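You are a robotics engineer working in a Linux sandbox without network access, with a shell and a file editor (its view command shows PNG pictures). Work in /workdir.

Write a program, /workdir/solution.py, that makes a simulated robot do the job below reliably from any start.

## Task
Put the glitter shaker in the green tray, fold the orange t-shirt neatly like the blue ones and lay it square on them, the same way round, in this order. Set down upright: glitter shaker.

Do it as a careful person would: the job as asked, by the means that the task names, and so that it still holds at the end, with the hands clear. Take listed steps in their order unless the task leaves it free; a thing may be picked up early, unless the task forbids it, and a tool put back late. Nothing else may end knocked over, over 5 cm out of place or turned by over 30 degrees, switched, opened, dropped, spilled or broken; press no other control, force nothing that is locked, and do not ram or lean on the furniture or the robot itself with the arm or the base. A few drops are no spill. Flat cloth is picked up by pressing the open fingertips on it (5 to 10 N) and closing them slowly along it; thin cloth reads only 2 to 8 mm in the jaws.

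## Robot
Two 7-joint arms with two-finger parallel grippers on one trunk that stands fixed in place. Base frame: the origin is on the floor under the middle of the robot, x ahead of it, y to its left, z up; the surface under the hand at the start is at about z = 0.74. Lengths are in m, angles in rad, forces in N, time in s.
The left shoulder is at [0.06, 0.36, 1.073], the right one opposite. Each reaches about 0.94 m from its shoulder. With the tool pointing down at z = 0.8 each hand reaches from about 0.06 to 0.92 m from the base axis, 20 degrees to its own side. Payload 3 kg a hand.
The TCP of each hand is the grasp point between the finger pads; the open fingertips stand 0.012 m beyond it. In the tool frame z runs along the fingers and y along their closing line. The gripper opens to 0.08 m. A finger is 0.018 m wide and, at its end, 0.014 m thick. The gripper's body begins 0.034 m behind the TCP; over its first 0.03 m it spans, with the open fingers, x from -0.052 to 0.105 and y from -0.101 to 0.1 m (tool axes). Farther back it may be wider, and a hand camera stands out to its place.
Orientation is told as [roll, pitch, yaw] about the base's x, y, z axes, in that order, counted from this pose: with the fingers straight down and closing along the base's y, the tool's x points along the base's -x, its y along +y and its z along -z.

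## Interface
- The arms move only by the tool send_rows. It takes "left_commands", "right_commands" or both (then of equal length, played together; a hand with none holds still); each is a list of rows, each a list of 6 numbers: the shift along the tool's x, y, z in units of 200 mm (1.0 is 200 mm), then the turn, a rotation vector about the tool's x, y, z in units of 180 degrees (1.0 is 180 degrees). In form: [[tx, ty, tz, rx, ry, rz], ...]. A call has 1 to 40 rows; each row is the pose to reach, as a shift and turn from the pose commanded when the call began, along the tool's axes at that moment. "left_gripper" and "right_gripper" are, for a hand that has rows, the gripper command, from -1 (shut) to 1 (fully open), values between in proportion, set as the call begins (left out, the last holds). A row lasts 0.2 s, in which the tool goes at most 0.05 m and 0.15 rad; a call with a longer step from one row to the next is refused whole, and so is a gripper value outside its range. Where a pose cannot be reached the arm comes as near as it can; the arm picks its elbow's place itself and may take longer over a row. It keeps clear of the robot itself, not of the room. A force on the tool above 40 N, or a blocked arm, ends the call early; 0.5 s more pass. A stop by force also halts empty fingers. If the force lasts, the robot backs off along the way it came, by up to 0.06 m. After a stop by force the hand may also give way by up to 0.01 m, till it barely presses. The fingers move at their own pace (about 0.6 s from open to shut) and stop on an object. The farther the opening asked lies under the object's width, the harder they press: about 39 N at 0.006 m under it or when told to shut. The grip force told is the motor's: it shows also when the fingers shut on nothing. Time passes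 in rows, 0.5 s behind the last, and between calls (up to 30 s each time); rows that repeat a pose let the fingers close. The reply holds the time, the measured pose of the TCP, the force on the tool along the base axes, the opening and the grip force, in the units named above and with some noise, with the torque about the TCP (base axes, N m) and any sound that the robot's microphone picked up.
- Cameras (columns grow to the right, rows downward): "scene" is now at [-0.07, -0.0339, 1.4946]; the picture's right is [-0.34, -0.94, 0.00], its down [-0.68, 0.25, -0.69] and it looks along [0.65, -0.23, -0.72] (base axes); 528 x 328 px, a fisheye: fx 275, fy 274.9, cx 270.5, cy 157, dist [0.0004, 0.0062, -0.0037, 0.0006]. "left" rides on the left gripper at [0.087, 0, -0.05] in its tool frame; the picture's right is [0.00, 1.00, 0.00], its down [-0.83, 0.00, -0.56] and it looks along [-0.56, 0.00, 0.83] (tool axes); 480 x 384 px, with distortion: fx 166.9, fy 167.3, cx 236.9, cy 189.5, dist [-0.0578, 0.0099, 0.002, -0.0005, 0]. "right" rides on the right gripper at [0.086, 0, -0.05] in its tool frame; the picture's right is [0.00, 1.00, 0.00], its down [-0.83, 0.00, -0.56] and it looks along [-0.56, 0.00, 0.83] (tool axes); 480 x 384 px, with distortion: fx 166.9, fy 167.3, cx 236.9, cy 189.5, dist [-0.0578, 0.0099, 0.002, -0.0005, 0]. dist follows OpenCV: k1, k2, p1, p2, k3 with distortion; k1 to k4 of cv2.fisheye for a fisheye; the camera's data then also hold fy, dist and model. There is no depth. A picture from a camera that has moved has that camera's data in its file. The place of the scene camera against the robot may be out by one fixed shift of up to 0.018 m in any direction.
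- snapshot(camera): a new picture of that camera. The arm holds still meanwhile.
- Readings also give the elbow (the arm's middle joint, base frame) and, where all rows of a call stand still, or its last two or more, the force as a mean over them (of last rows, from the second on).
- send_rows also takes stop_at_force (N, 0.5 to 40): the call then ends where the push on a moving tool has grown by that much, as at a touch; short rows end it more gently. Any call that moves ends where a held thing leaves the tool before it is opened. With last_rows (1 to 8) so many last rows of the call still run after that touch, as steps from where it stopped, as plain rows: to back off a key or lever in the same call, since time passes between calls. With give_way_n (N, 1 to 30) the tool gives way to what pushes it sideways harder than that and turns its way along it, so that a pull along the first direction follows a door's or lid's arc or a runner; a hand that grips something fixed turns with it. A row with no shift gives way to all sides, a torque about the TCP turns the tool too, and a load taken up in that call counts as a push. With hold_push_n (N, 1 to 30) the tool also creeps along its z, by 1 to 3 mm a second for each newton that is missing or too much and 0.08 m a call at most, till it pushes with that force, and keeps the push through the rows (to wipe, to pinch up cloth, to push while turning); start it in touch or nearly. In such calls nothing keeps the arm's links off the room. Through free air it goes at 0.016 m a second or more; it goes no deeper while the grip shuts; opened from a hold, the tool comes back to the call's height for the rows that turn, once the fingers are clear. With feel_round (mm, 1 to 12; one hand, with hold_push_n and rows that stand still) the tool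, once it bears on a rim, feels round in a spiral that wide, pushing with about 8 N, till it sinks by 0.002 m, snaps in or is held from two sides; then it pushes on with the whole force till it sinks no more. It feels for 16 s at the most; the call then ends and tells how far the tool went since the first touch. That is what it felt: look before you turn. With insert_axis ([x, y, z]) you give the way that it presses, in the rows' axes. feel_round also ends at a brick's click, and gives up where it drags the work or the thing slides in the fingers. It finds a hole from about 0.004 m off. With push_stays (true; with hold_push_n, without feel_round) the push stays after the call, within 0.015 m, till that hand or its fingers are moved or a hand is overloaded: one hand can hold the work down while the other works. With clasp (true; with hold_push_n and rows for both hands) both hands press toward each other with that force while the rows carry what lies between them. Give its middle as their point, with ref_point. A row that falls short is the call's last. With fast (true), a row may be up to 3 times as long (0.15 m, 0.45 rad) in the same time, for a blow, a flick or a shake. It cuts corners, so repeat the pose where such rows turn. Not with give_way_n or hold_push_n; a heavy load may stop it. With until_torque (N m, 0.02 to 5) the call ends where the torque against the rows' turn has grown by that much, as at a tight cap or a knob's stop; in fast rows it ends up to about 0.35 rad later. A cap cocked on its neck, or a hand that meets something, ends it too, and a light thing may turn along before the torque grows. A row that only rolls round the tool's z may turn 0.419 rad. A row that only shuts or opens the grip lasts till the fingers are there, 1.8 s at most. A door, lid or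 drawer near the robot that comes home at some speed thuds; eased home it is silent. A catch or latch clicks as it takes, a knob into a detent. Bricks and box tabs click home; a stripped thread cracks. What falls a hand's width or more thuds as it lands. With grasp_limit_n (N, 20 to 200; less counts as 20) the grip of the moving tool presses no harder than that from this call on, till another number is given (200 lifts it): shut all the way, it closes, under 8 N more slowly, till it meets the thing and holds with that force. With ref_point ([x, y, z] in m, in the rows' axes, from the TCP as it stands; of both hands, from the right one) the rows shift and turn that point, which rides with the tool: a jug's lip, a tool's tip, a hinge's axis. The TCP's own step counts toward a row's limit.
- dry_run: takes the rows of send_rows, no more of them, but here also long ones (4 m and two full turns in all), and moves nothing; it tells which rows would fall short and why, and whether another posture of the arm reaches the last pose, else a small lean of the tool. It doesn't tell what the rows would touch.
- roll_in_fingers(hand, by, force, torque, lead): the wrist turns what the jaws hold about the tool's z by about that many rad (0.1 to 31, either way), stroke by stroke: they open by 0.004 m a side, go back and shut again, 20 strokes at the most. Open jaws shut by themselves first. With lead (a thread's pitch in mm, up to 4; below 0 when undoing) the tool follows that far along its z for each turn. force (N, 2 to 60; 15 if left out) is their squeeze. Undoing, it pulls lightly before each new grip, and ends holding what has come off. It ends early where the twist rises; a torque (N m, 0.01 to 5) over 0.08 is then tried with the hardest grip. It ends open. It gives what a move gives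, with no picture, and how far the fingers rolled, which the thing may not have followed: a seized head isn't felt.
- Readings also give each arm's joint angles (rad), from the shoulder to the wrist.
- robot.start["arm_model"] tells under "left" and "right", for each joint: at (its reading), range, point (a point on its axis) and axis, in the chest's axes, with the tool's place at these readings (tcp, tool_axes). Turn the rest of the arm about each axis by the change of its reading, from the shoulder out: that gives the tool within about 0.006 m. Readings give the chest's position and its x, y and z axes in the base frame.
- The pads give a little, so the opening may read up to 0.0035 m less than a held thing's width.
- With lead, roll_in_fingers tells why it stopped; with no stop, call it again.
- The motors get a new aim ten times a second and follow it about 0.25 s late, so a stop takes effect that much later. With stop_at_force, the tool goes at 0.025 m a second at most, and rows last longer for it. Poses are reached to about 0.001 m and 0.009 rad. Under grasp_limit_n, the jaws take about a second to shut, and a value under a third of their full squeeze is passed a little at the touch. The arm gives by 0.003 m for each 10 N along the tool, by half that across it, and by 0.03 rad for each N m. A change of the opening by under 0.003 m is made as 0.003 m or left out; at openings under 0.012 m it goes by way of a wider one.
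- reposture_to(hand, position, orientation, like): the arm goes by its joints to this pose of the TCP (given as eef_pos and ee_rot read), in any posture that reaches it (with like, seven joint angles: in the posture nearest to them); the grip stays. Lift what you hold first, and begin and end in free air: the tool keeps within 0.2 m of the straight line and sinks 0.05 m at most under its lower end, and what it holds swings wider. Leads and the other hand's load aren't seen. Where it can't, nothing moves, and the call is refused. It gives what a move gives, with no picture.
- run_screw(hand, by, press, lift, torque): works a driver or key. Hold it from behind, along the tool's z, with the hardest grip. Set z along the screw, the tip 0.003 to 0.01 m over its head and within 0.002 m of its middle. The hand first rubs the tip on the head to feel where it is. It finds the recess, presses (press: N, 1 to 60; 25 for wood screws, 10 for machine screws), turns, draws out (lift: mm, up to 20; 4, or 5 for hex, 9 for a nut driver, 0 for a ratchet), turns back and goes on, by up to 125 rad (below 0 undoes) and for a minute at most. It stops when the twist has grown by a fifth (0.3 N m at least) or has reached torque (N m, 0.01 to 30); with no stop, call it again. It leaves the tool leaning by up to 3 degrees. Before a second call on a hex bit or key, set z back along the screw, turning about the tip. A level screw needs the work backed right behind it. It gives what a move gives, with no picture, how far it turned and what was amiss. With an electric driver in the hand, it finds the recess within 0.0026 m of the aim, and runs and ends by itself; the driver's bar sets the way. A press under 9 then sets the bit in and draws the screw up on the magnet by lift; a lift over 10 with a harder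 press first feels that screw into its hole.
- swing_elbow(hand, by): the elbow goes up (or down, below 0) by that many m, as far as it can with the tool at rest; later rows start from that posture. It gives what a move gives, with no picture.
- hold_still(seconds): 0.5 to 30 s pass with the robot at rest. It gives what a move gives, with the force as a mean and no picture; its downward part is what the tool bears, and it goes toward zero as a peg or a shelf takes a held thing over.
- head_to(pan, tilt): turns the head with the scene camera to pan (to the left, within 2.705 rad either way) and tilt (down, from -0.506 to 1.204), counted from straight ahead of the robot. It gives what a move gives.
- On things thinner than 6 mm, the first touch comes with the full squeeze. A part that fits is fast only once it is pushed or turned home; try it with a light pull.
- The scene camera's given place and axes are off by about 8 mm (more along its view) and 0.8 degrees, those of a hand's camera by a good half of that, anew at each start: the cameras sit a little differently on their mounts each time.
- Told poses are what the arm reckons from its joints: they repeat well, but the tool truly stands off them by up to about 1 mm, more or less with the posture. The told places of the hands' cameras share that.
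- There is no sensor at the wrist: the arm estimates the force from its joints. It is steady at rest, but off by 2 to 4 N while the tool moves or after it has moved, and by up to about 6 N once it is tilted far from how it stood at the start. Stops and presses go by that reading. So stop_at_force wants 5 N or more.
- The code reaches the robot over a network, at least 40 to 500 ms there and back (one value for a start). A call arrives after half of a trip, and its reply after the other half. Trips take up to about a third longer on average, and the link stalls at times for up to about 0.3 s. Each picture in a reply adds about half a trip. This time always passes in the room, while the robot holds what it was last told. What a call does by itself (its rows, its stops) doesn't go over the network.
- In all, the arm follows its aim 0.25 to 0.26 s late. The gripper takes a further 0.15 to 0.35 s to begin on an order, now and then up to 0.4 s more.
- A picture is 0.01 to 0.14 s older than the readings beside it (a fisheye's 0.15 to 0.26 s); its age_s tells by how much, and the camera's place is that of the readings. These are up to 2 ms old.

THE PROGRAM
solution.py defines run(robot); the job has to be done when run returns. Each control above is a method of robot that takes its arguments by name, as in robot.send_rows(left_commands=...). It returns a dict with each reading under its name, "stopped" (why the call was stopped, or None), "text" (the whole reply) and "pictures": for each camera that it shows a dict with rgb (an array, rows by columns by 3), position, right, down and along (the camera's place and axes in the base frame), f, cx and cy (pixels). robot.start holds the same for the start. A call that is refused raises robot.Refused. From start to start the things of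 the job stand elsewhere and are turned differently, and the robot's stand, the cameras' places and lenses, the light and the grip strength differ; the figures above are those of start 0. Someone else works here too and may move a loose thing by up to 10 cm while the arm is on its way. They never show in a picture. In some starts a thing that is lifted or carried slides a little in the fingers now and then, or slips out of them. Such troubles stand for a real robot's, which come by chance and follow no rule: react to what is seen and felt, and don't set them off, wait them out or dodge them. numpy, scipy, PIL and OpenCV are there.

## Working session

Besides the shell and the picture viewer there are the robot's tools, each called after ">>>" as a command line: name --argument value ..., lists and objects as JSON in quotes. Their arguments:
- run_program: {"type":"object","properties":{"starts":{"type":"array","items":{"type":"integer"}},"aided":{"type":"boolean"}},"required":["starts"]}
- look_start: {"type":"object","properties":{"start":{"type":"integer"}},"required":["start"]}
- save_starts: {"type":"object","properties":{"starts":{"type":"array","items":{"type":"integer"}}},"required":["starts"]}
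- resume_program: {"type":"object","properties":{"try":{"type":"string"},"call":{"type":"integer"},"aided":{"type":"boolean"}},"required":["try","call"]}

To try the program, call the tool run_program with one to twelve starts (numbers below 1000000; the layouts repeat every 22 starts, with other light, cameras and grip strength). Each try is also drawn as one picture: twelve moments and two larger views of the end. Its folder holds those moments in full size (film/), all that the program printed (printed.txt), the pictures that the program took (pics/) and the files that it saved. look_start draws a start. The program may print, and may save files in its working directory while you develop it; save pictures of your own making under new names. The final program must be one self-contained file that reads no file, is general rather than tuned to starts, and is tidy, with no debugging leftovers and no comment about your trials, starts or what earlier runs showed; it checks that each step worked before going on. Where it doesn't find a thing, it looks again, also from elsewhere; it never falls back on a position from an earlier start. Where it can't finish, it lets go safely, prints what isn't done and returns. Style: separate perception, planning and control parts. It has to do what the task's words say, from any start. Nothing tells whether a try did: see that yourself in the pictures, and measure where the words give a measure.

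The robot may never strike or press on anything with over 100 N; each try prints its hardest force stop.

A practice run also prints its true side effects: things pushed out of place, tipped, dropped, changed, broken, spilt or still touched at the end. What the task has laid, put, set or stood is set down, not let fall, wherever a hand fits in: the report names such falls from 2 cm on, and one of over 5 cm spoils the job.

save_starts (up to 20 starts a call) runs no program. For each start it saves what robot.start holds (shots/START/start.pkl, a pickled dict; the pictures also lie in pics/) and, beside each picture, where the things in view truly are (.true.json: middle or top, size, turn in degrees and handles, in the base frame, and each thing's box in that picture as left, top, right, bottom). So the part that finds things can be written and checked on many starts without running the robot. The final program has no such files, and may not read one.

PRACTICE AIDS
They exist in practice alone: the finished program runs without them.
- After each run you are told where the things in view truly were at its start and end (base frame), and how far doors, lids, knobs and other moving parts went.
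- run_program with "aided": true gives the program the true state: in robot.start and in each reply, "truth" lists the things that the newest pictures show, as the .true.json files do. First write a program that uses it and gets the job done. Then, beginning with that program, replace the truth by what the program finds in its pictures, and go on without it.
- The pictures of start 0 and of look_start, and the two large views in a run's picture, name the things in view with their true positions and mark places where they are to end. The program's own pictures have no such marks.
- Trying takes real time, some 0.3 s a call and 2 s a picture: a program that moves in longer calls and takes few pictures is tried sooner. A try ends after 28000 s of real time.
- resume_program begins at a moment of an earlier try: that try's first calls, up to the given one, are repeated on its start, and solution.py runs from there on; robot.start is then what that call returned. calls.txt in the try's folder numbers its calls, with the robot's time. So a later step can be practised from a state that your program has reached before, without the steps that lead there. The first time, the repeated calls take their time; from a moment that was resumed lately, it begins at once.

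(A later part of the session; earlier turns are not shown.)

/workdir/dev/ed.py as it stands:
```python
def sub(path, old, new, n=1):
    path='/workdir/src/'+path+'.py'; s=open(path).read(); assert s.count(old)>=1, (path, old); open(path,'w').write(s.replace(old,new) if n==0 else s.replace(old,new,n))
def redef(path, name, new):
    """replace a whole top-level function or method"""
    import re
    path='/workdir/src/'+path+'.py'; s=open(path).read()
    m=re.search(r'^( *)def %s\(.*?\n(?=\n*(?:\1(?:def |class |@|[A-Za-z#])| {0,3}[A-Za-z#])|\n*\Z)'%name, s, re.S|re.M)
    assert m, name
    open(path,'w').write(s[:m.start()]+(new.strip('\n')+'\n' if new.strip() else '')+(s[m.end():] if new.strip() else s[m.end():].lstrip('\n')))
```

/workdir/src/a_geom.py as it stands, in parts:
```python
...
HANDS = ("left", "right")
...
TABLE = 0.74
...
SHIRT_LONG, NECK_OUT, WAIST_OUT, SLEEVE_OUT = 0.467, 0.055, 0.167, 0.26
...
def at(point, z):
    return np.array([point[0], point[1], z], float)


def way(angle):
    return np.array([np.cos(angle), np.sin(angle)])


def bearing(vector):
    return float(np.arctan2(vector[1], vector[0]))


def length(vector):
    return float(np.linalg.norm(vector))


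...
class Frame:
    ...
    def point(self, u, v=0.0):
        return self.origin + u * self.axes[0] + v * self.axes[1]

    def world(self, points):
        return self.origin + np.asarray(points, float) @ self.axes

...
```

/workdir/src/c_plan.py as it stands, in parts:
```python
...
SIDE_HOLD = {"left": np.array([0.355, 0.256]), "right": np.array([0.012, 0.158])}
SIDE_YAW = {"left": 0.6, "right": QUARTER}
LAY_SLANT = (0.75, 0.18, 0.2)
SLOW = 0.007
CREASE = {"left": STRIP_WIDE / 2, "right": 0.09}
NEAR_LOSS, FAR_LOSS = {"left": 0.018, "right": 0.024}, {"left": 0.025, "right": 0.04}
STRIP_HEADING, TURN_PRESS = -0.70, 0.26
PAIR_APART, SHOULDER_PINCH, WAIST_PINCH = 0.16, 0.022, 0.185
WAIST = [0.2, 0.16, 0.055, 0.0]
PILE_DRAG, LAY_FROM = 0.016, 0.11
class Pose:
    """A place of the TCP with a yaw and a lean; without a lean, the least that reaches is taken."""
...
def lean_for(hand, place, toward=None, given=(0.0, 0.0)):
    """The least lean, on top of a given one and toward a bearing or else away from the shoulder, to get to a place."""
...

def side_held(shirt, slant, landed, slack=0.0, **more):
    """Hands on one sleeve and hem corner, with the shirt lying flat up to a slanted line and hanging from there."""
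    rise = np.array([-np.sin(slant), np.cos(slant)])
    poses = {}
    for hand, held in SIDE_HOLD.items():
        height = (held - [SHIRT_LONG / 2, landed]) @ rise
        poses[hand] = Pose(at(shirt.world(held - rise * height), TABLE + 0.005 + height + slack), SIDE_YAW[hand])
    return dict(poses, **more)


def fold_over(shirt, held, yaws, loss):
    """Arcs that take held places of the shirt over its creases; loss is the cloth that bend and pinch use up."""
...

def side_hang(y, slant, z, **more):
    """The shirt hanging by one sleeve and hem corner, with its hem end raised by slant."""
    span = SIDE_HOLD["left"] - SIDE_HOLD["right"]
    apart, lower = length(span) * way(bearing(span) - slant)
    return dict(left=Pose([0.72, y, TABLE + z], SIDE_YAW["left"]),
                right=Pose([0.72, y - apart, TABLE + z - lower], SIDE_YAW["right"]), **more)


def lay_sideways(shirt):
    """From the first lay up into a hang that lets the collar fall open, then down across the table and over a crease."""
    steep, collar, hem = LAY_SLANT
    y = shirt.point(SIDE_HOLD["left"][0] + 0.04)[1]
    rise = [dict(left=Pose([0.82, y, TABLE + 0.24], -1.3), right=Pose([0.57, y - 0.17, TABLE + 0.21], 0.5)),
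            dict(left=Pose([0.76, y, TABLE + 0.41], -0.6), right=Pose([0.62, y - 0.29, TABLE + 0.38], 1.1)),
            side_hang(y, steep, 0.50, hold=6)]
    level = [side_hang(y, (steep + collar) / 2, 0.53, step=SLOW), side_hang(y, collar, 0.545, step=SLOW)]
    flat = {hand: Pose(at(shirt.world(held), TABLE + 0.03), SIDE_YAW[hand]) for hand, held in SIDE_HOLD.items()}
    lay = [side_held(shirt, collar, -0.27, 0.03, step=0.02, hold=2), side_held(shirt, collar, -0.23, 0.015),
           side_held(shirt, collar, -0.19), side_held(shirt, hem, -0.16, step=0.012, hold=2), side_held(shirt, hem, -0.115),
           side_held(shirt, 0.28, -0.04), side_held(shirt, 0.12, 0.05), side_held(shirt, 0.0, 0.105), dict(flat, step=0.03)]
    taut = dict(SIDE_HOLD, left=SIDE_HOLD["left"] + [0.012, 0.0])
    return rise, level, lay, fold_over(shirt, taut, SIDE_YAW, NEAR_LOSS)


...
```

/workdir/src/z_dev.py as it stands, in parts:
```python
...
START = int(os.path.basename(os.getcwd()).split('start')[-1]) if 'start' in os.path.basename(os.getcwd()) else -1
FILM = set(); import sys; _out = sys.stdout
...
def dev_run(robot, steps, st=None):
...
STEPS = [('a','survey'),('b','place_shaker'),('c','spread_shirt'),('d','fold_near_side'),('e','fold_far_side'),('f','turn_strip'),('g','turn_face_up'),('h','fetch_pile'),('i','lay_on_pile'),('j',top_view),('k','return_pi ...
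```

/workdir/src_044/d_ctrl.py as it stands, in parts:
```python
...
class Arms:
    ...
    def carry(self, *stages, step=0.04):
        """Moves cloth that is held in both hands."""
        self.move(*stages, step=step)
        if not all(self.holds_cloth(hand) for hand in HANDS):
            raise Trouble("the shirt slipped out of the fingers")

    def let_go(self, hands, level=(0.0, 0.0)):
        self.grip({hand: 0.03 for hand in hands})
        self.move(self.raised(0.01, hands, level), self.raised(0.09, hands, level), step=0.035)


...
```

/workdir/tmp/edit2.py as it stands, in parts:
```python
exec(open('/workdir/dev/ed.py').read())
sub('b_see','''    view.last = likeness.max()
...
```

```bash
cd /workdir; cat src/d_ctrl.py src/e_job.py
```

```text
# ---------------------------------------------------------------- control

class Arms:
    """Moves the hands through poses, and keeps the pose last commanded and the last readings."""

    def __init__(self, robot):
        self.robot = robot
        self.reading = robot.start
        self.pose = {}
        for hand in HANDS:
            self.adopt(hand)

    def adopt(self, hand):
        axes = tool_axes(self.reading, hand)
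        fingers = axes[:, 2]
        lean = way(bearing(fingers)) * np.arctan2(length(fingers[:2]), -fingers[2])
        level = Rotation.from_rotvec([-lean[1], lean[0], 0.0]).as_matrix() @ axes
        usual = -1.2 if hand == "left" else 1.2
        self.pose[hand] = Pose(self.reading[hand + "_eef_pos"], usual + wrap(bearing(-level[:, 0]) - usual), lean)

    def width(self, hand):
        return self.reading[hand + "_grip_width"]

    def rows(self, hand, path):
        start = self.pose[hand]
        back = attitude(start.yaw, start.lean).T
        return [np.r_[back @ (pose.place - start.place) / 0.2,
                      Rotation.from_matrix(back @ attitude(pose.yaw, pose.lean)).as_rotvec() / np.pi].tolist()
                for pose in path]

    def play(self, paths, grip=None, **options):
        """Sends the paths; returns why they ended early, or None."""
        while next(iter(paths.values())):
            call = {hand + "_commands": self.rows(hand, path[:40]) for hand, path in paths.items()}
            for hand, opening in (grip or {}).items():
                call[hand + "_gripper"] = float(np.clip(2 * opening / OPEN - 1, -1, 1))
            self.reading = self.robot.send_rows(**call, **options)
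            if self.reading["stopped"] or "approached as far" in self.reading["text"]:
                for hand in paths:
                    self.adopt(hand)
                return str(self.reading["stopped"] or "") or self.go_on(paths, **options)
            self.pose.update({hand: path[:40][-1] for hand, path in paths.items()})
            paths = {hand: path[40:] for hand, path in paths.items()}
        return None

    def go_on(self, paths, **options):
        """Plays the rest of paths of which a row fell short, unless that was by much."""
        off = np.max([[length(pose.place - self.pose[hand].place) for pose in path] for hand, path in paths.items()], 0)
        nearest = int(np.argmin(off[:40]))
        if off[nearest] > 0.025:
            return "out of reach"
        rest = [dict(zip(paths, poses)) for poses in zip(*paths.values())][nearest + 2:]
        return self.attempt(*rest, **options) if rest else None

    def trace(self, stages, step, hands):
        now = {hand: self.pose[hand] for hand in HANDS if hand in hands or any(hand in stage for stage in stages)}
        paths = {hand: [] for hand in now}
        for stage in stages:
            goal = {hand: stage.get(hand, now[hand]) for hand in now}
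            goal = {hand: Pose(g.place, g.yaw, lean_for(hand, g.place) if g.lean is None else g.lean)
                    for hand, g in goal.items()}
            count = max(max(length(goal[hand].place - a.place) / stage.get("step", step),
                            np.hypot(goal[hand].yaw - a.yaw, length(goal[hand].lean - a.lean)) / 0.135)
                        for hand, a in now.items())
            for hand, a in now.items():
                b = goal[hand]
                for s in np.linspace(0, 1, int(count) + 2)[1:]:
                    paths[hand].append(Pose(a.place + s * (b.place - a.place), a.yaw + s * (b.yaw - a.yaw),
                                            a.lean + s * (b.lean - a.lean)))
                paths[hand] += [b] * stage.get("hold", 0)
            now = goal
        return paths

    def attempt(self, *stages, step=0.047, grip=None, **options):
        return self.play(self.trace(stages, step, grip or {}), grip, **options)

    def move(self, *stages, **options):
        ended = self.attempt(*stages, **options)
        if ended:
            raise Trouble("a move ended early: " + ended)

    def grip(self, openings, **options):
        return self.play({hand: [self.pose[hand]] for hand in openings}, openings, **options)

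    def raised(self, by, hands=HANDS, level=(0.0, 0.0)):
        return {hand: self.pose[hand].shifted(level, by) for hand in hands}

    def press(self, poses):
        """Sets fingertips on cloth, and trims their height till the arm gives as it does under some 7 N."""
        self.move({hand: pose.shifted(up=0.012) for hand, pose in poses.items()}, dict(poses, step=0.006), step=0.035)
        for _ in range(3):
            give = {hand: self.reading[hand + "_eef_pos"][2] - self.pose[hand].place[2] for hand in poses}
            trim = {hand: self.pose[hand].shifted(up=np.clip(by - 0.0022, -0.002, 0.004))
                    for hand, by in give.items() if abs(by - 0.0022) > 0.0009}
            if not trim:
                break
            self.move(trim)

    def holds_cloth(self, hand):
        return 0.0014 < self.width(hand) < 0.02

    def pinch(self, poses):
        """Pinches up cloth under the open fingers; returns the hands that got none."""
        self.press(poses)
        self.grip({hand: 0.0 for hand in poses})
        self.attempt(self.raised(0.015, poses), step=0.01)
        return [hand for hand in poses if not self.holds_cloth(hand)]

    def carry(self, *stages, step=0.04):
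        """Moves cloth that is held in both hands."""
        self.move(*stages, step=step)
        if not all(self.holds_cloth(hand) for hand in HANDS):
            raise Trouble("the shirt slipped out of the fingers")

    def let_go(self, hands, level=(0.0, 0.0)):
        self.grip({hand: 0.03 for hand in hands})
        self.move(self.raised(0.01, hands, level), self.raised(0.09, hands, level), step=0.035)


class Eyes:
    """Takes pictures with the hand cameras, each corrected for how it sits on its mount."""

    def __init__(self, robot, arms):
        self.robot, self.arms = robot, arms
        self.shifts = {hand: [] for hand in HANDS}
        for hand in HANDS:
            self.calibrate(hand, robot.start["pictures"].get(hand))

    def calibrate(self, hand, picture):
        if picture and self.arms.width(hand) > OPEN - 0.001 and len(self.shifts[hand]) < 5:
            shift = camera_shift(picture)
            if shift is not None:
                self.shifts[hand].append(shift)

    def view(self, hand):
        picture = self.robot.snapshot(camera=hand)["pictures"][hand]
        self.calibrate(hand, picture)
        return View(picture, np.median(self.shifts[hand] or [np.zeros(3)], axis=0))

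    def search(self, what, find, places):
        """Looks from one pose after the other till find has an answer."""
        for hand, pose in places:
            if pose is not None:
                self.arms.move({hand: pose})
            found = find(self.view(hand))
            if found is not None:
                return found
        raise Trouble("cannot find " + what)


# ---------------------------------------------------------------- the job

PARKED = {"left": Pose([0.58, 0.40, 1.02], 0.0), "right": Pose([0.62, -0.44, 1.02], 0.0)}


def posts(hand, *places, z=1.03):
    return [(hand, Pose([x, y, z], 0.0)) for x, y in places]


class Job:
    def __init__(self, robot):
        self.arms = Arms(robot)
        self.eyes = Eyes(robot, self.arms)
        self.edge = self.tray = self.shaker = self.shirt = self.strip = self.waist = self.pile = self.pile_home = None
        self.obstacles = []

    def survey(self):
        self.arms.move(PARKED, grip={hand: OPEN for hand in HANDS})
        views = [self.eyes.view(hand) for hand in HANDS]
        line = table_edge(views)
        if line is None:
            line = self.eyes.search("the table's edge", lambda view: table_edge([view]),
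                                    posts("left", (0.52, 0.3), (0.45, 0.2)))
        self.edge = line[1]
        self.tray = find_tray(views[0]) or self.see_tray()
        self.obstacles = [outline for view in views for name in ("orange", "blue")
                          for outline, _ in view.shapes(name, TABLE + 0.012, 0.004)]

    def see_tray(self):
        return self.eyes.search("the tray", find_tray,
                                [("left", None)] + posts("left", (0.66, 0.35), (0.74, 0.45), (0.6, 0.15)))

    def see_shaker(self):
        places = [("right", None)] + posts("right", (0.55, -0.3), (0.7, -0.1), (0.72, -0.5), (0.55, -0.1))
        places += [("right", PARKED["right"])] + posts("left", (0.55, 0.1), (0.7, 0.3), (0.55, 0.4))
        return self.eyes.search("the shaker", lambda view: find_shaker(view, self.edge), places)

    def take_shaker(self, hand, foot, tilt):
        """Grasps the shaker; returns None, or where it stands if it was not there or not caught."""
        arms = self.arms
        grasp = shaker_grasp(hand, foot, self.obstacles, tilt)
        arms.move({hand: grasp.shifted(up=0.13)}, {hand: grasp.shifted(up=0.083)}, grip={hand: OPEN})
        seen = find_shaker(self.eyes.view(hand), self.edge)
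        if seen is not None and length(seen - foot) > 0.008:
            return seen
        if seen is not None:
            arms.move({hand: grasp.shifted(seen - foot, 0.045)}, step=0.02)
            if not arms.attempt({hand: grasp.shifted(seen - foot)}, step=0.005, stop_at_force=10):
                arms.grip({hand: 0.0}, grasp_limit_n=25)
                if self.holds_shaker(hand):
                    return None
            arms.grip({hand: OPEN}, grasp_limit_n=200)
        arms.move(arms.raised(0.12, [hand]), PARKED)
        return self.see_shaker()

    def holds_shaker(self, hand):
        return abs(self.arms.width(hand) - 2 * SHAKER_RADIUS) < 0.007

    def lower_shaker(self, hand, spot, floor):
        """Carries the shaker over a spot and lowers it till it touches; returns how far above the floor that was."""
        arms = self.arms
        held = arms.pose[hand]
        tilt = length(held.lean)
        yaw = bearing(at(spot, 0.0) - SHOULDER[hand]) if tilt else 0.0
        down = Pose(at(spot, floor + SHAKER_GRIP), yaw, tilt * way(yaw))
        lifted = held.shifted(up=max(TABLE + SHAKER_GRIP + 0.065 - held.place[2], 0.0))
        arms.attempt({hand: lifted}, {hand: down.shifted(up=0.065)}, {hand: down.shifted(up=0.035)})
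        if not self.holds_shaker(hand):
            return 0.0
        arms.attempt({hand: down.shifted(up=-0.006)}, step=0.004, stop_at_force=5)
        return arms.pose[hand].place[2] - down.place[2]

    def release_shaker(self, hand):
        self.arms.grip({hand: 0.058}, grasp_limit_n=200)
        self.arms.move(self.arms.raised(0.03, [hand]), self.arms.raised(0.11, [hand]), step=0.03)

    def stand_in_tray(self):
        """Stands the held shaker in the tray; an early touch means that it slid in the fingers or met a moved tray."""
        if self.lower_shaker("left", self.tray.origin, TRAY_FLOOR) > 0.005:
            self.arms.move(self.arms.raised(0.15, ["left"]))
            self.tray = find_tray(self.eyes.view("left")) or self.tray
            self.lower_shaker("left", self.tray.origin, TRAY_FLOOR)
        self.release_shaker("left")

    def place_shaker(self):
        """Moves the shaker, by way of a spot that both hands reach if the left one cannot take it where it stands."""
        foot = self.see_shaker()
        for _ in range(12):
            hand = "left" if reach("left", foot) < UPRIGHT_REACH + 0.005 else "right"
            self.arms.move({other: PARKED[other] for other in HANDS if other != hand})
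            tilt = length(lean_for(hand, at(self.tray.origin, CLEAR))) if hand == "left" else 0.0
            elsewhere = self.take_shaker(hand, foot, tilt)
            if elsewhere is not None:
                foot = elsewhere
            elif hand == "right":
                foot = handover_spot(self.edge, self.obstacles, foot)
                self.lower_shaker(hand, foot, TABLE)
                self.release_shaker(hand)
            else:
                self.stand_in_tray()
                self.arms.move({"left": look_pose("left", self.tray.origin, 0.97, ahead=0.15)}, grip={"left": OPEN})
                self.tray = self.see_tray()
                foot = find_shaker(self.eyes.view("left"), self.edge, TRAY_FLOOR)
                foot = self.see_shaker() if foot is None else foot
                if np.abs(self.tray.local(foot)).max() < 0.04:
                    self.shaker = foot
                    return
        raise Trouble("the shaker is not in the tray")

    def see_shirt(self, hand, places, z=TABLE + 0.006):
        def whole_shirt(view):
            outline, whole = find_shirt(view, z)
            return outline if whole else None
        return self.eyes.search("the whole shirt", whole_shirt, posts(hand, *places, z=1.05))

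    def take_sleeve(self, hand, pose, angle):
        """Looks at a sleeve from close by and pinches it."""
        height, opening = (0.017, 0.04) if hand == "left" else (0.008, 0.052)
        for _ in range(5):
            self.arms.move({hand: look_pose(hand, pose.place[:2], 0.91, pose.yaw)}, grip={hand: opening})
            outline = find_shirt(self.eyes.view(hand), TABLE + height)[0]
            if outline is None:
                break
            expected, pose = pose, sleeve_pinch(hand, outline, angle)
            if length(pose.place - expected.place) > 0.03:
                continue
            if hand == "left":
                lacking = room_lacking(pose, self.tray)
                if lacking:
                    self.arms.move(self.arms.raised(0.0, ["right"], -(lacking + 0.015) * way(angle)), step=0.02)
                    continue
                pose = touching(hand, pose.place, pose.yaw, opening, lean_over(pose.place[:2], pose.yaw, self.shaker))
            self.arms.move({hand: pose.shifted(up=0.08)})
            if not self.arms.pinch({hand: pose}):
                return
            self.arms.let_go([hand])
        raise Trouble("cannot get hold of the sleeves")

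    def take_sleeves(self):
        heap = self.see_shirt("left", [(0.64, 0.08), (0.7, 0.0), (0.56, 0.1), (0.7, 0.2)], TABLE + 0.012)
        angle = main_axis(heap, QUARTER) - 0.05
        poses = {hand: sleeve_pinch(hand, heap, angle) for hand in HANDS}
        self.arms.move({hand: look_pose(hand, pose.place[:2], 0.91, pose.yaw) for hand, pose in poses.items()})
        for hand in ("right", "left"):
            self.take_sleeve(hand, poses[hand], angle)

    def spread_shirt(self):
        arms = self.arms
        self.take_sleeves()
        self.shirt = folding_place(self.edge, self.tray)
        y = self.shirt.point(SHIRT_LONG - 0.25)[1]
        arms.carry(arms.raised(0.08), *shake_out(y, self.edge))
        arms.carry({"right": Pose([0.86, y - 0.21, PILE_TOP + 0.02], QUARTER)})
        arms.let_go(["right"])
        for _ in range(3):
            arms.move({"right": Pose([self.edge + 0.07, y + 0.09, 0.93], 0.0)}, grip={"right": 0.04})
            outline = find_shirt(self.eyes.view("right"), TABLE + 0.003)[0]
            if outline is None:
                break
            pose = hem_pinch(outline)
            arms.move({"right": pose.shifted(up=0.05)})
            if not arms.pinch({"right": pose}):
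                return
            arms.let_go(["right"])
        raise Trouble("cannot get hold of the hem")

    def fold_near_side(self):
        rise, level, lay, fold = lay_sideways(self.shirt)
        self.arms.carry(*rise, step=0.045)
        self.arms.carry(*level)
        self.arms.carry(*lay[:2])
        self.arms.carry(*lay[2:])
        self.arms.carry(*fold, step=0.03)
        self.arms.let_go(HANDS)


    def fold_far_side(self):
        arms = self.arms
        y = self.shirt.point(SHIRT_LONG / 2)[1]
        for _ in range(3):
            arms.move({"right": Pose([0.66, y - 0.35, 0.95], QUARTER / 2)})
            outline = self.see_shirt("left", [(0.67, y), (0.62, y + 0.05), (0.72, y)])
            planned, self.shirt = self.shirt, fit_half_folded(outline, self.shirt)
            if length(self.shirt.point(SHIRT_LONG) - planned.point(SHIRT_LONG)) > 0.045:
                raise Trouble("the collar does not lie flat")
            held, poses = far_side_holds(self.shirt, outline)
            arms.move({"left": poses["left"].shifted(up=0.12)}, {hand: poses[hand].shifted(up=0.06) for hand in HANDS},
                      grip={hand: 0.036 for hand in HANDS})
            if not arms.pinch(poses):
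                yaws = {hand: poses[hand].yaw for hand in HANDS}
                arms.carry(*fold_over(self.shirt, held, yaws, FAR_LOSS), step=0.03)
                arms.let_go(HANDS)
                self.strip = self.shirt.moved(SHIRT_LONG, 0.0, -np.pi)
                return
            arms.let_go(HANDS)
        raise Trouble("cannot get hold of the far side")

    def see_strip(self):
        x, y = self.strip.point(0.15)
        self.arms.move({"right": Pose([0.64, y - 0.45, 0.97], QUARTER / 2)})
        self.arms.move({"left": Pose([x, y, 1.05], 0.0)})
        outline = find_shirt(self.eyes.view("left"), TABLE + 0.01)[0]
        self.strip, wide = fit_strip(outline, self.strip)
        print("strip", self.strip.origin, np.degrees(self.strip.angle), wide)

    def turn_strip(self):
        arms = self.arms
        self.see_strip()
        stop = strip_stop(self.strip, self.edge, self.shaker)
        path = [turning_presses(between(self.strip, stop, share), self.shaker) for share in np.linspace(0, 1, 11)]
        arms.move({"left": path[0]["left"].shifted(up=0.12)}, {hand: path[0][hand].shifted(up=0.06) for hand in HANDS},
                  grip={"left": 0.05, "right": 0.06})
        arms.press(path[0])
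        trim = {hand: arms.pose[hand].place[2] - path[0][hand].place[2] for hand in HANDS}
        arms.move(*[{hand: poses[hand].shifted(up=trim[hand]) for hand in HANDS} for poses in path[1:]], step=0.03)
        arms.move(arms.raised(0.08))
        self.strip = stop
        self.see_strip()

    def see_pile(self, near=(0.75, -0.46)):
        x, y = near
        return self.eyes.search("the pile", find_pile, posts("right", (x - 0.07, y), (x - 0.14, y + 0.08), (x, y - 0.08)))

    def pinch_pair(self, frame, u, splay=0.2, apart=PAIR_APART, opening=0.055):
        poses = pair(frame, u, TABLE + 0.015, splay, apart)
        self.arms.move({"left": poses["left"].shifted(up=0.13)}, {hand: poses[hand].shifted(up=0.09) for hand in HANDS},
                       grip={hand: opening for hand in HANDS})
        if self.arms.pinch(poses):
            self.arms.let_go(HANDS)
            return False
        return True

    def turn_face_up(self):
        arms = self.arms
        for _ in range(3):
            if self.pinch_pair(self.strip, SHOULDER_PINCH):
                break
            self.see_strip()
        else:
            raise Trouble("cannot get hold of the shoulders")
        place = turning_place(self.edge, self.tray, self.shaker)
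        rise, lay = turn_over(self.strip, place, self.edge)
        arms.carry(*rise)
        arms.carry(*lay, step=0.03)
        arms.let_go(HANDS, (0.01, 0.0))
        self.waist = place.moved(-WAIST_PINCH)
        self.see_waist()

    def see_waist(self):
        x, y = self.waist.origin
        self.arms.move({"right": Pose([0.66, y - 0.36, 1.0], QUARTER / 2)}, {"left": Pose([x + 0.06, y, 1.03], 0.0)})
        outline = find_shirt(self.eyes.view("left"), TABLE + 0.008)[0]
        self.waist, wide = fit_waist(outline, self.waist)
        print("strip waist", self.waist.origin, np.degrees(self.waist.angle), wide)

    def push_pile(self, travel, turn):
        arms = self.arms
        above, beside, along = push_path(self.pile, travel, turn)
        arms.move(*above, grip={"right": OPEN})
        if not arms.attempt(beside, step=0.01, stop_at_force=8) and not arms.attempt(*along, step=0.015):
            self.pile = pushed(self.pile, travel, turn)
        back = -np.sign(travel) * 0.025 * self.pile.axes[1]
        arms.move(arms.raised(0.003, ["right"], back), arms.raised(0.12, ["right"], back))

    def fetch_pile(self):
        self.arms.move({"left": PARKED["left"]})
        self.pile = self.pile_home = self.see_pile()
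        for _ in range(4):
            self.push_pile(*fetching_push(self.pile, self.waist, self.edge))
            goal = self.pile
            self.pile = self.see_pile(self.pile.origin)
            print("pile", self.pile_home.origin, round(np.degrees(self.pile_home.angle)), "goal", goal.origin, round(np.degrees(goal.angle)), "is", self.pile.origin, round(np.degrees(self.pile.angle)), laying_reach(self.pile))
            if laying_reach(self.pile) < 0.885:
                return
        raise Trouble("cannot bring the pile within reach")

    def lay_on_pile(self):
        arms = self.arms
        for _ in range(3):
            if self.pinch_pair(self.waist, 0.0, *WAIST[:3]):
                break
            self.see_waist()
        else:
            raise Trouble("cannot get hold of the waist")
        rise, lay = lay_folded(self.waist, self.pile)
        arms.carry(*rise)
        arms.carry(*lay, step=0.025)
        arms.let_go(HANDS, -0.015 * self.pile.axes[0])

    def return_pile(self):
        self.push_pile(*returning_push(self.pile, self.pile_home))
```

```bash
cd /workdir; cat src/z_dev.py dev/t1.py dev/t4.py dev/b.sh dev/rs.sh dev/lg.sh dev/sum.sh dev/ed.py
```

```text
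# ================= development harness
import os, pickle, time, traceback
START = int(os.path.basename(os.getcwd()).split('start')[-1]) if 'start' in os.path.basename(os.getcwd()) else -1
FILM = set(); import sys; _out = sys.stdout
PICS = {}; TAG = ['x', 0]; T0 = time.time()
def brief(truth):
    out = []
    for t in truth or []:
        n = t['name']
        if n == 'orange t-shirt': out.append('shirt ABCD %s N %s' % (t['own_corners'], t['neck']))
        elif n in ('glitter shaker', 'small tray', 'folded blue t-shirt'): out.append('%s %s %s %s' % (n[:7], t['centre'], t['yaw'], t.get('tilt')))
    return ' | '.join(out)
class Spy:
    def __init__(s, robot): s.r = robot; s.start = robot.start; s.Refused = robot.Refused; s.calls = 0
    def __getattr__(s, k): return getattr(s.r, k)
    def send_rows(s, **kw):
        r = s.r.send_rows(**kw); s.calls += 1
        hs = [h for h in HANDS if h + '_commands' in kw]
        print('  %d t%.0f n%d' % (s.calls, r['clock'], len(kw[hs[0] + '_commands'])), *['%s%s F%s w%s' % (h[0], r[h + '_eef_pos'], r[h + '_contact_force'], r[h + '_grip_width']) for h in hs])
        for l in r['text'].split('\n'):
            if l and not l.startswith(('stops so far', 'left_', 'right_', 'chest', 'head', 'clock', 'left joints', 'right joints', 'truth')): print('  >>', l[:260])
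        if TAG[0] in FILM and len(kw[hs[0] + '_commands']) > 6: s.snapshot('scene')
        return r
    def snapshot(s, camera):
        r = s.r.snapshot(camera=camera); s.calls += 1
        name = '%s%d%s' % (TAG[0], TAG[1], camera[0]); TAG[1] += 1
        p = dict(r['pictures'][camera]); p['things'] = r.get('truth'); PICS[name] = p; p['name'] = name; s.last = p
        for t in r.get('truth') or []:
            if t['name'] == 'orange t-shirt': p['truth'] = t
        print('  %d PIC' % s.calls, name, brief(r.get('truth')))
        return r
_view = Eyes.view
def view(self, hand):
    v = _view(self, hand); p = self.robot.last; p['told'] = p['position']; p['position'] = v.eye; p['shift'] = v.shift
    return v
Eyes.view = view
def state(job):
    d = {k: (('F', v.origin, v.angle) if isinstance(v, Frame) else v) for k, v in job.__dict__.items() if k not in ('arms', 'eyes')}
    return dict(job=d, shifts=job.eyes.shifts, pose={h: (p.place, p.yaw, p.lean) for h, p in job.arms.pose.items()})
def restore(job, st):
    for k, v in st['job'].items(): setattr(job, k, Frame(v[1], v[2]) if isinstance(v, tuple) and len(v) == 3 and isinstance(v[0], str) else v)
    job.eyes.shifts = st['shifts']; job.arms.pose = {h: Pose(*p) for h, p in st['pose'].items()}
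def dev_run(robot, steps, st=None):
    spy = Spy(robot); robot.start.setdefault('pictures', {}); job = Job(spy); states = {}
    sys.stdout = open('log.txt', 'w', buffering=1); verdict = 'DONE'
    if st: restore(job, st)
    else: robot.head_to(pan=0.0, tilt=0.7); spy.calls += 1
    try:
        for tag, step in steps:
            TAG[:] = [tag, 0]; print('== %s call %d real %.0f' % (tag, spy.calls, time.time() - T0))
            states[tag] = dict(state(job), call=spy.calls)
            getattr(job, step)() if isinstance(step, str) else step(job)
        states['end'] = dict(state(job), call=spy.calls)
        print('DONE real %.0f' % (time.time() - T0))
    except Exception as e:
        print('FAIL', tag, repr(e)); traceback.print_exc(file=sys.stdout); verdict = 'FAIL %s %r' % (tag, e)
    pickle.dump(PICS, open('pics.pkl', 'wb')); pickle.dump(states, open('states.pkl', 'wb'))
    sys.stdout = _out; print(verdict[:160])
def overview(job):
    y = job.shirt.origin[1]
    job.arms.move(dict(left=Pose([0.66, y + 0.35, 1.04], 0.0), right=Pose([0.66, y + 0.04, 1.04], 0.0)))
    job.eyes.view('left'); job.eyes.view('right')
def top_view(job):
    x, y = job.pile.origin
    job.arms.move(dict(left=PARKED['left']), dict(right=Pose([x - 0.02, y, 1.02], 0.0)), grip={'right': OPEN})
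    job.eyes.view('right')
    job.arms.robot.last['pile'] = (job.pile.origin, job.pile.angle)
    T = job.arms.robot.last['things'] or []
    blue = sorted([t for t in T if 'blue' in t['name']], key=lambda t: -t['centre'][2])
    P = Frame(blue[0]['centre'], np.radians(blue[0]['yaw'] + 90)) if blue else job.pile
    job.arms.robot.last['pile'] = (P.origin, P.angle)
    for t in T:
        if 'orange' in t['name']: print('bundle', (1000 * P.local(np.array(t['corners'])[:, :2])).round().astype(int).tolist(), 'neck', (1000 * P.local(t['neck'][:2])).round().astype(int).tolist(), 'top', t['top_z'], 'home', (1000 * (P.origin - job.pile_home.origin)).round().astype(int).tolist(), round(np.degrees(P.angle - job.pile_home.angle)))
STEPS = [('a','survey'),('b','place_shaker'),('c','spread_shirt'),('d','fold_near_side'),('e','fold_far_side'),('f','turn_strip'),('g','turn_face_up'),('h','fetch_pile'),('i','lay_on_pile'),('j',top_view),('k','return_pile'),('l',top_view)]
def run(robot):
    global LAY_SLANT
    LAY_SLANT=[(0.85,0.27,0.27),(0.85,0.36,0.12),(0.85,0.30,0.18)][START%3]
    WAIST[:]=[(0.2,0.16,0.055,0.0),(0.2,0.16,0.055,0.3),(0.3,0.115,0.055,0.0),(0.2,0.16,0.08,0.0)][START%4]
    FILM.update('di')
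    dev_run(robot, STEPS[:10])
def tweak(st, yaw=0.6, closer=0.0, lean=0.0):
    p = st['left']; p.yaw = yaw; p.place[1] -= closer
    if lean: p.lean = lean_for('left', p.place, given=np.array([0.0, lean]))
    return st
def held2(shirt, slant, vp, slack=0.0, **more):
    rise = np.array([-np.sin(slant), np.cos(slant)])
    poses = {}
    for hand, held in SIDE_HOLD.items():
        height = (held - [SHIRT_LONG, vp]) @ rise
        poses[hand] = Pose(at(shirt.world(held - rise * height), TABLE + 0.005 + height + slack), 0.6 if hand == 'left' else QUARTER)
    return dict(poses, **more)
VAR = dict(P=(0.3,True,dict(yaw=1.55)), Q=(0.3,False,dict(yaw=1.55)), R=(0.3,True,dict(yaw=1.55,lean=-0.5)), S=(0.42,True,dict(yaw=1.55)), T=(0.18,True,dict(yaw=1.55)), U=(0.3,True,dict(yaw=1.8)))
def run(robot):
    def lays(job):
        A = job.arms; S = job.shirt; names = sorted(VAR); s = 0.18
        y = S.point(SIDE_HOLD["left"][0] + 0.04)[1]
        def note(cam):
            if cam == 'left': job.eyes.view('left')
            else: A.robot.snapshot('scene')
            A.robot.last['shirt'] = (S.origin, S.angle); t = A.robot.last.get('truth')
            if not t: return 'unseen'
            f = lambda p: (1000 * np.r_[S.local(p[:2]), p[2] - TABLE]).round().astype(int).tolist()
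            return 'N%s' % f(t['neck']) + (' hem%s sl%s' % (f(t['own_corners'][0]), f(t['own_corners'][3])) if cam == 'left' else '')
        A.carry(*lay_sideways(S)[0][:2], step=0.045)
        for k in range(len(names)):
            name = names[k]; s, steep, kw = VAR[name]; t = 0.2335 * np.tan(s); TAG[:] = ['d' + name, 0]
            hang = lambda sl, z, **m: tweak(side_hang(y, sl, z, **m), **kw)
            if steep:
                A.attempt(hang(0.85, 0.50, hold=4), step=0.045)
                A.attempt(hang((0.85 + s) / 2, 0.53, step=0.015), hang(s, 0.545, step=0.015))
            else: A.attempt(hang(0.3, 0.545, hold=3), step=0.045)
            A.attempt(tweak(held2(S, s, -0.27 + t, 0.03, step=0.02, hold=2), **kw)); out = [note('scene')]
            A.attempt(tweak(held2(S, s, -0.23 + t, 0.015), **kw), tweak(held2(S, s, -0.02), **kw), step=0.04)
            A.attempt(held2(S, 0.15, 0.06), tweak(held2(S, 0.0, 0.105), yaw=-0.5), step=0.04)
            print('note', name, *out, '|', note('left'))
            if k < len(names) - 1: A.attempt(held2(S, 0.28, 0.0), held2(S, 0.3, -0.13), side_hang(y, 0.5, 0.55), step=0.045)
    dev_run(robot, [('d', lays)], ST)
cd /workdir; cat src/a_geom.py src/b_see.py src/c_plan.py src/d_ctrl.py src/e_job.py src/z_dev.py dev/$1.py > solution.py; python3 -m pyflakes solution.py 2>/dev/null | head; python3 -c "exec(open('solution.py').read())"; date
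# rs.sh RUN_START TAG exp : build with state embedded as ST
cd /workdir; python3 - "$1" "$2" <<'P'
import sys,pickle,base64
st=pickle.load(open('/workdir/runs/%s/states.pkl'%sys.argv[1],'rb'))[sys.argv[2]]
open('/workdir/tmp/st.py','w').write('import base64\nST=pickle.loads(base64.b64decode(%r))\n'%base64.b64encode(pickle.dumps(st)))
print('call',st['call'])
P
cat src/a_geom.py src/b_see.py src/c_plan.py src/d_ctrl.py src/e_job.py src/z_dev.py tmp/st.py dev/$3.py > solution.py; python3 -c "exec(open('solution.py').read())"; date
# lg.sh run start from-tag : short log
awk -v t="== $3" 'index($0,t)==1{p=1} p' /workdir/runs/$1_start$2/log.txt | grep -v 'stops so far' | sed -e 's/ | folded[^|]*//g' -e 's/ | small t[^|]*//' -e 's/; the commanded pose now.*//' | if [ -z "$5" ]; then sed -e 's/\(PIC [a-z0-9]*\).*/\1/'; else cat; fi | cut -c1-${W:-200} | head -${4:-60}
# sum.sh run starts... 
r=$1; shift
for s in "$@"; do echo "-- $s $(grep -c 'passed its limit' /workdir/runs/${r}_start$s/log.txt) stops"; grep -E '^(strip|pile|FAIL|bundle|note)' /workdir/runs/${r}_start$s/log.txt | sed -E 's/([0-9]\.[0-9]{3})[0-9]+/\1/g' | cut -c1-140; done
def sub(path, old, new, n=1):
    path='/workdir/src/'+path+'.py'; s=open(path).read(); assert s.count(old)>=1, (path, old); open(path,'w').write(s.replace(old,new) if n==0 else s.replace(old,new,n))
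def redef(path, name, new):
    """replace a whole top-level function or method"""
    import re
    path='/workdir/src/'+path+'.py'; s=open(path).read()
    m=re.search(r'^( *)def %s\(.*?\n(?=\n*(?:\1(?:def |class |@|[A-Za-z#])| {0,3}[A-Za-z#])|\n*\Z)'%name, s, re.S|re.M)
    assert m, name
    open(path,'w').write(s[:m.start()]+(new.strip('\n')+'\n' if new.strip() else '')+(s[m.end():] if new.strip() else s[m.end():].lstrip('\n')))
```

```bash
cd /workdir; cp -r src src_055; python3 - <<'P'
exec(open('/workdir/dev/ed.py').read())
sub('c_plan','''LAY_SLANT = (0.75, 0.18, 0.2)
SLOW = 0.007
''','''STEEP_SLANT, LAY_SLANT = 0.85, 0.22
HANG = [1.6, 0.0]
''')
sub('c_plan','''NEAR_LOSS, FAR_LOSS = {"left": 0.018, "right": 0.024}, {"left": 0.025, "right": 0.04}''','''NEAR_LOSS, FAR_LOSS = {"left": 0.045, "right": 0.03}, {"left": 0.045, "right": 0.04}''')
sub('c_plan','WAIST = [0.2, 0.16, 0.055, 0.0]','WAIST = [0.3, 0.115, 0.055, 0.0]')
redef('c_plan','side_held','''
def side_hands(left, right, twist):
    """Hands on one sleeve and hem corner; a twist of the sleeve, from 0 to 1, keeps the hanging collar open."""
    yaw = SIDE_YAW["left"] + twist * (HANG[0] - SIDE_YAW["left"])
    return dict(left=Pose(left, yaw, lean_for("left", np.array(left), given=(0.0, -twist * HANG[1]))), right=Pose(right, SIDE_YAW["right"]))


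def side_held(shirt, slant, landed, twist, slack=0.0, **more):
    """The shirt lying flat up to a slanted line and hanging from there."""
    rise = np.array([-np.sin(slant), np.cos(slant)])
    places = []
    for held in SIDE_HOLD.values():
        height = (held - [SHIRT_LONG / 2, landed]) @ rise
        places.append(at(shirt.world(held - rise * height), TABLE + 0.005 + height + slack))
    return dict(side_hands(*places, twist), **more)
''')
redef('c_plan','side_hang','''
def side_hang(y, slant, z, **more):
    """The shirt hanging by one sleeve and hem corner, with its hem end raised by slant."""
    span = SIDE_HOLD["left"] - SIDE_HOLD["right"]
    apart, lower = length(span) * way(bearing(span) - slant)
    return dict(side_hands([0.72, y, TABLE + z], [0.72, y - apart, TABLE + z - lower], 1.0), **more)
''')
redef('c_plan','lay_sideways','''
def lay_sideways(shirt):
    """From the first lay up into a hang that lets the collar fall open, then down across the table and over a crease."""
    y = shirt.point(SIDE_HOLD["left"][0] + 0.04)[1]
    rise = [dict(left=Pose([0.82, y, TABLE + 0.24], -1.3), right=Pose([0.57, y - 0.17, TABLE + 0.21], 0.5)),
            dict(left=Pose([0.76, y, TABLE + 0.41], -0.6), right=Pose([0.62, y - 0.29, TABLE + 0.38], 1.1)),
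            side_hang(y, STEEP_SLANT, 0.50, hold=4),
            side_hang(y, (STEEP_SLANT + LAY_SLANT) / 2, 0.53, step=0.012), side_hang(y, LAY_SLANT, 0.545, step=0.012)]
    flat = {hand: Pose(at(shirt.world(held), TABLE + 0.03), SIDE_YAW[hand]) for hand, held in SIDE_HOLD.items()}
    lay = [side_held(shirt, LAY_SLANT, -0.27, 1.0, 0.03, step=0.02, hold=2), side_held(shirt, LAY_SLANT, -0.23, 1.0, 0.015),
           side_held(shirt, LAY_SLANT, -0.07, 1.0), side_held(shirt, 0.13, 0.03, 0.5), side_held(shirt, 0.0, 0.105, 0.0),
           dict(flat, step=0.03)]
    taut = dict(SIDE_HOLD, left=SIDE_HOLD["left"] + [0.012, 0.0])
    return rise, lay, fold_over(shirt, taut, SIDE_YAW, NEAR_LOSS)
''')
redef('e_job','fold_near_side','''
    def fold_near_side(self):
        rise, lay, fold = lay_sideways(self.shirt)
        self.arms.carry(*rise, step=0.045)
        self.arms.carry(*lay[:1])
        self.arms.carry(*lay[1:])
        self.arms.carry(*fold, step=0.03)
        self.arms.let_go(HANDS)
''')
P
cat > dev/t1.py <<'P'
def run(robot):
    HANG[:]=[(1.6,0.0),(1.6,0.35)][START%2]
    FILM.update('d')
    dev_run(robot, STEPS)
P
bash dev/b.sh t1; sed -n '/def fold_near_side/,/def fold_far_side/p' src/e_job.py
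```

```text
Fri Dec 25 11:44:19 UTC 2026
    def fold_near_side(self):
        rise, lay, fold = lay_sideways(self.shirt)
        self.arms.carry(*rise, step=0.045)
        self.arms.carry(*lay[:1])
        self.arms.carry(*lay[1:])
        self.arms.carry(*fold, step=0.03)
        self.arms.let_go(HANDS)


    def fold_far_side(self):
```

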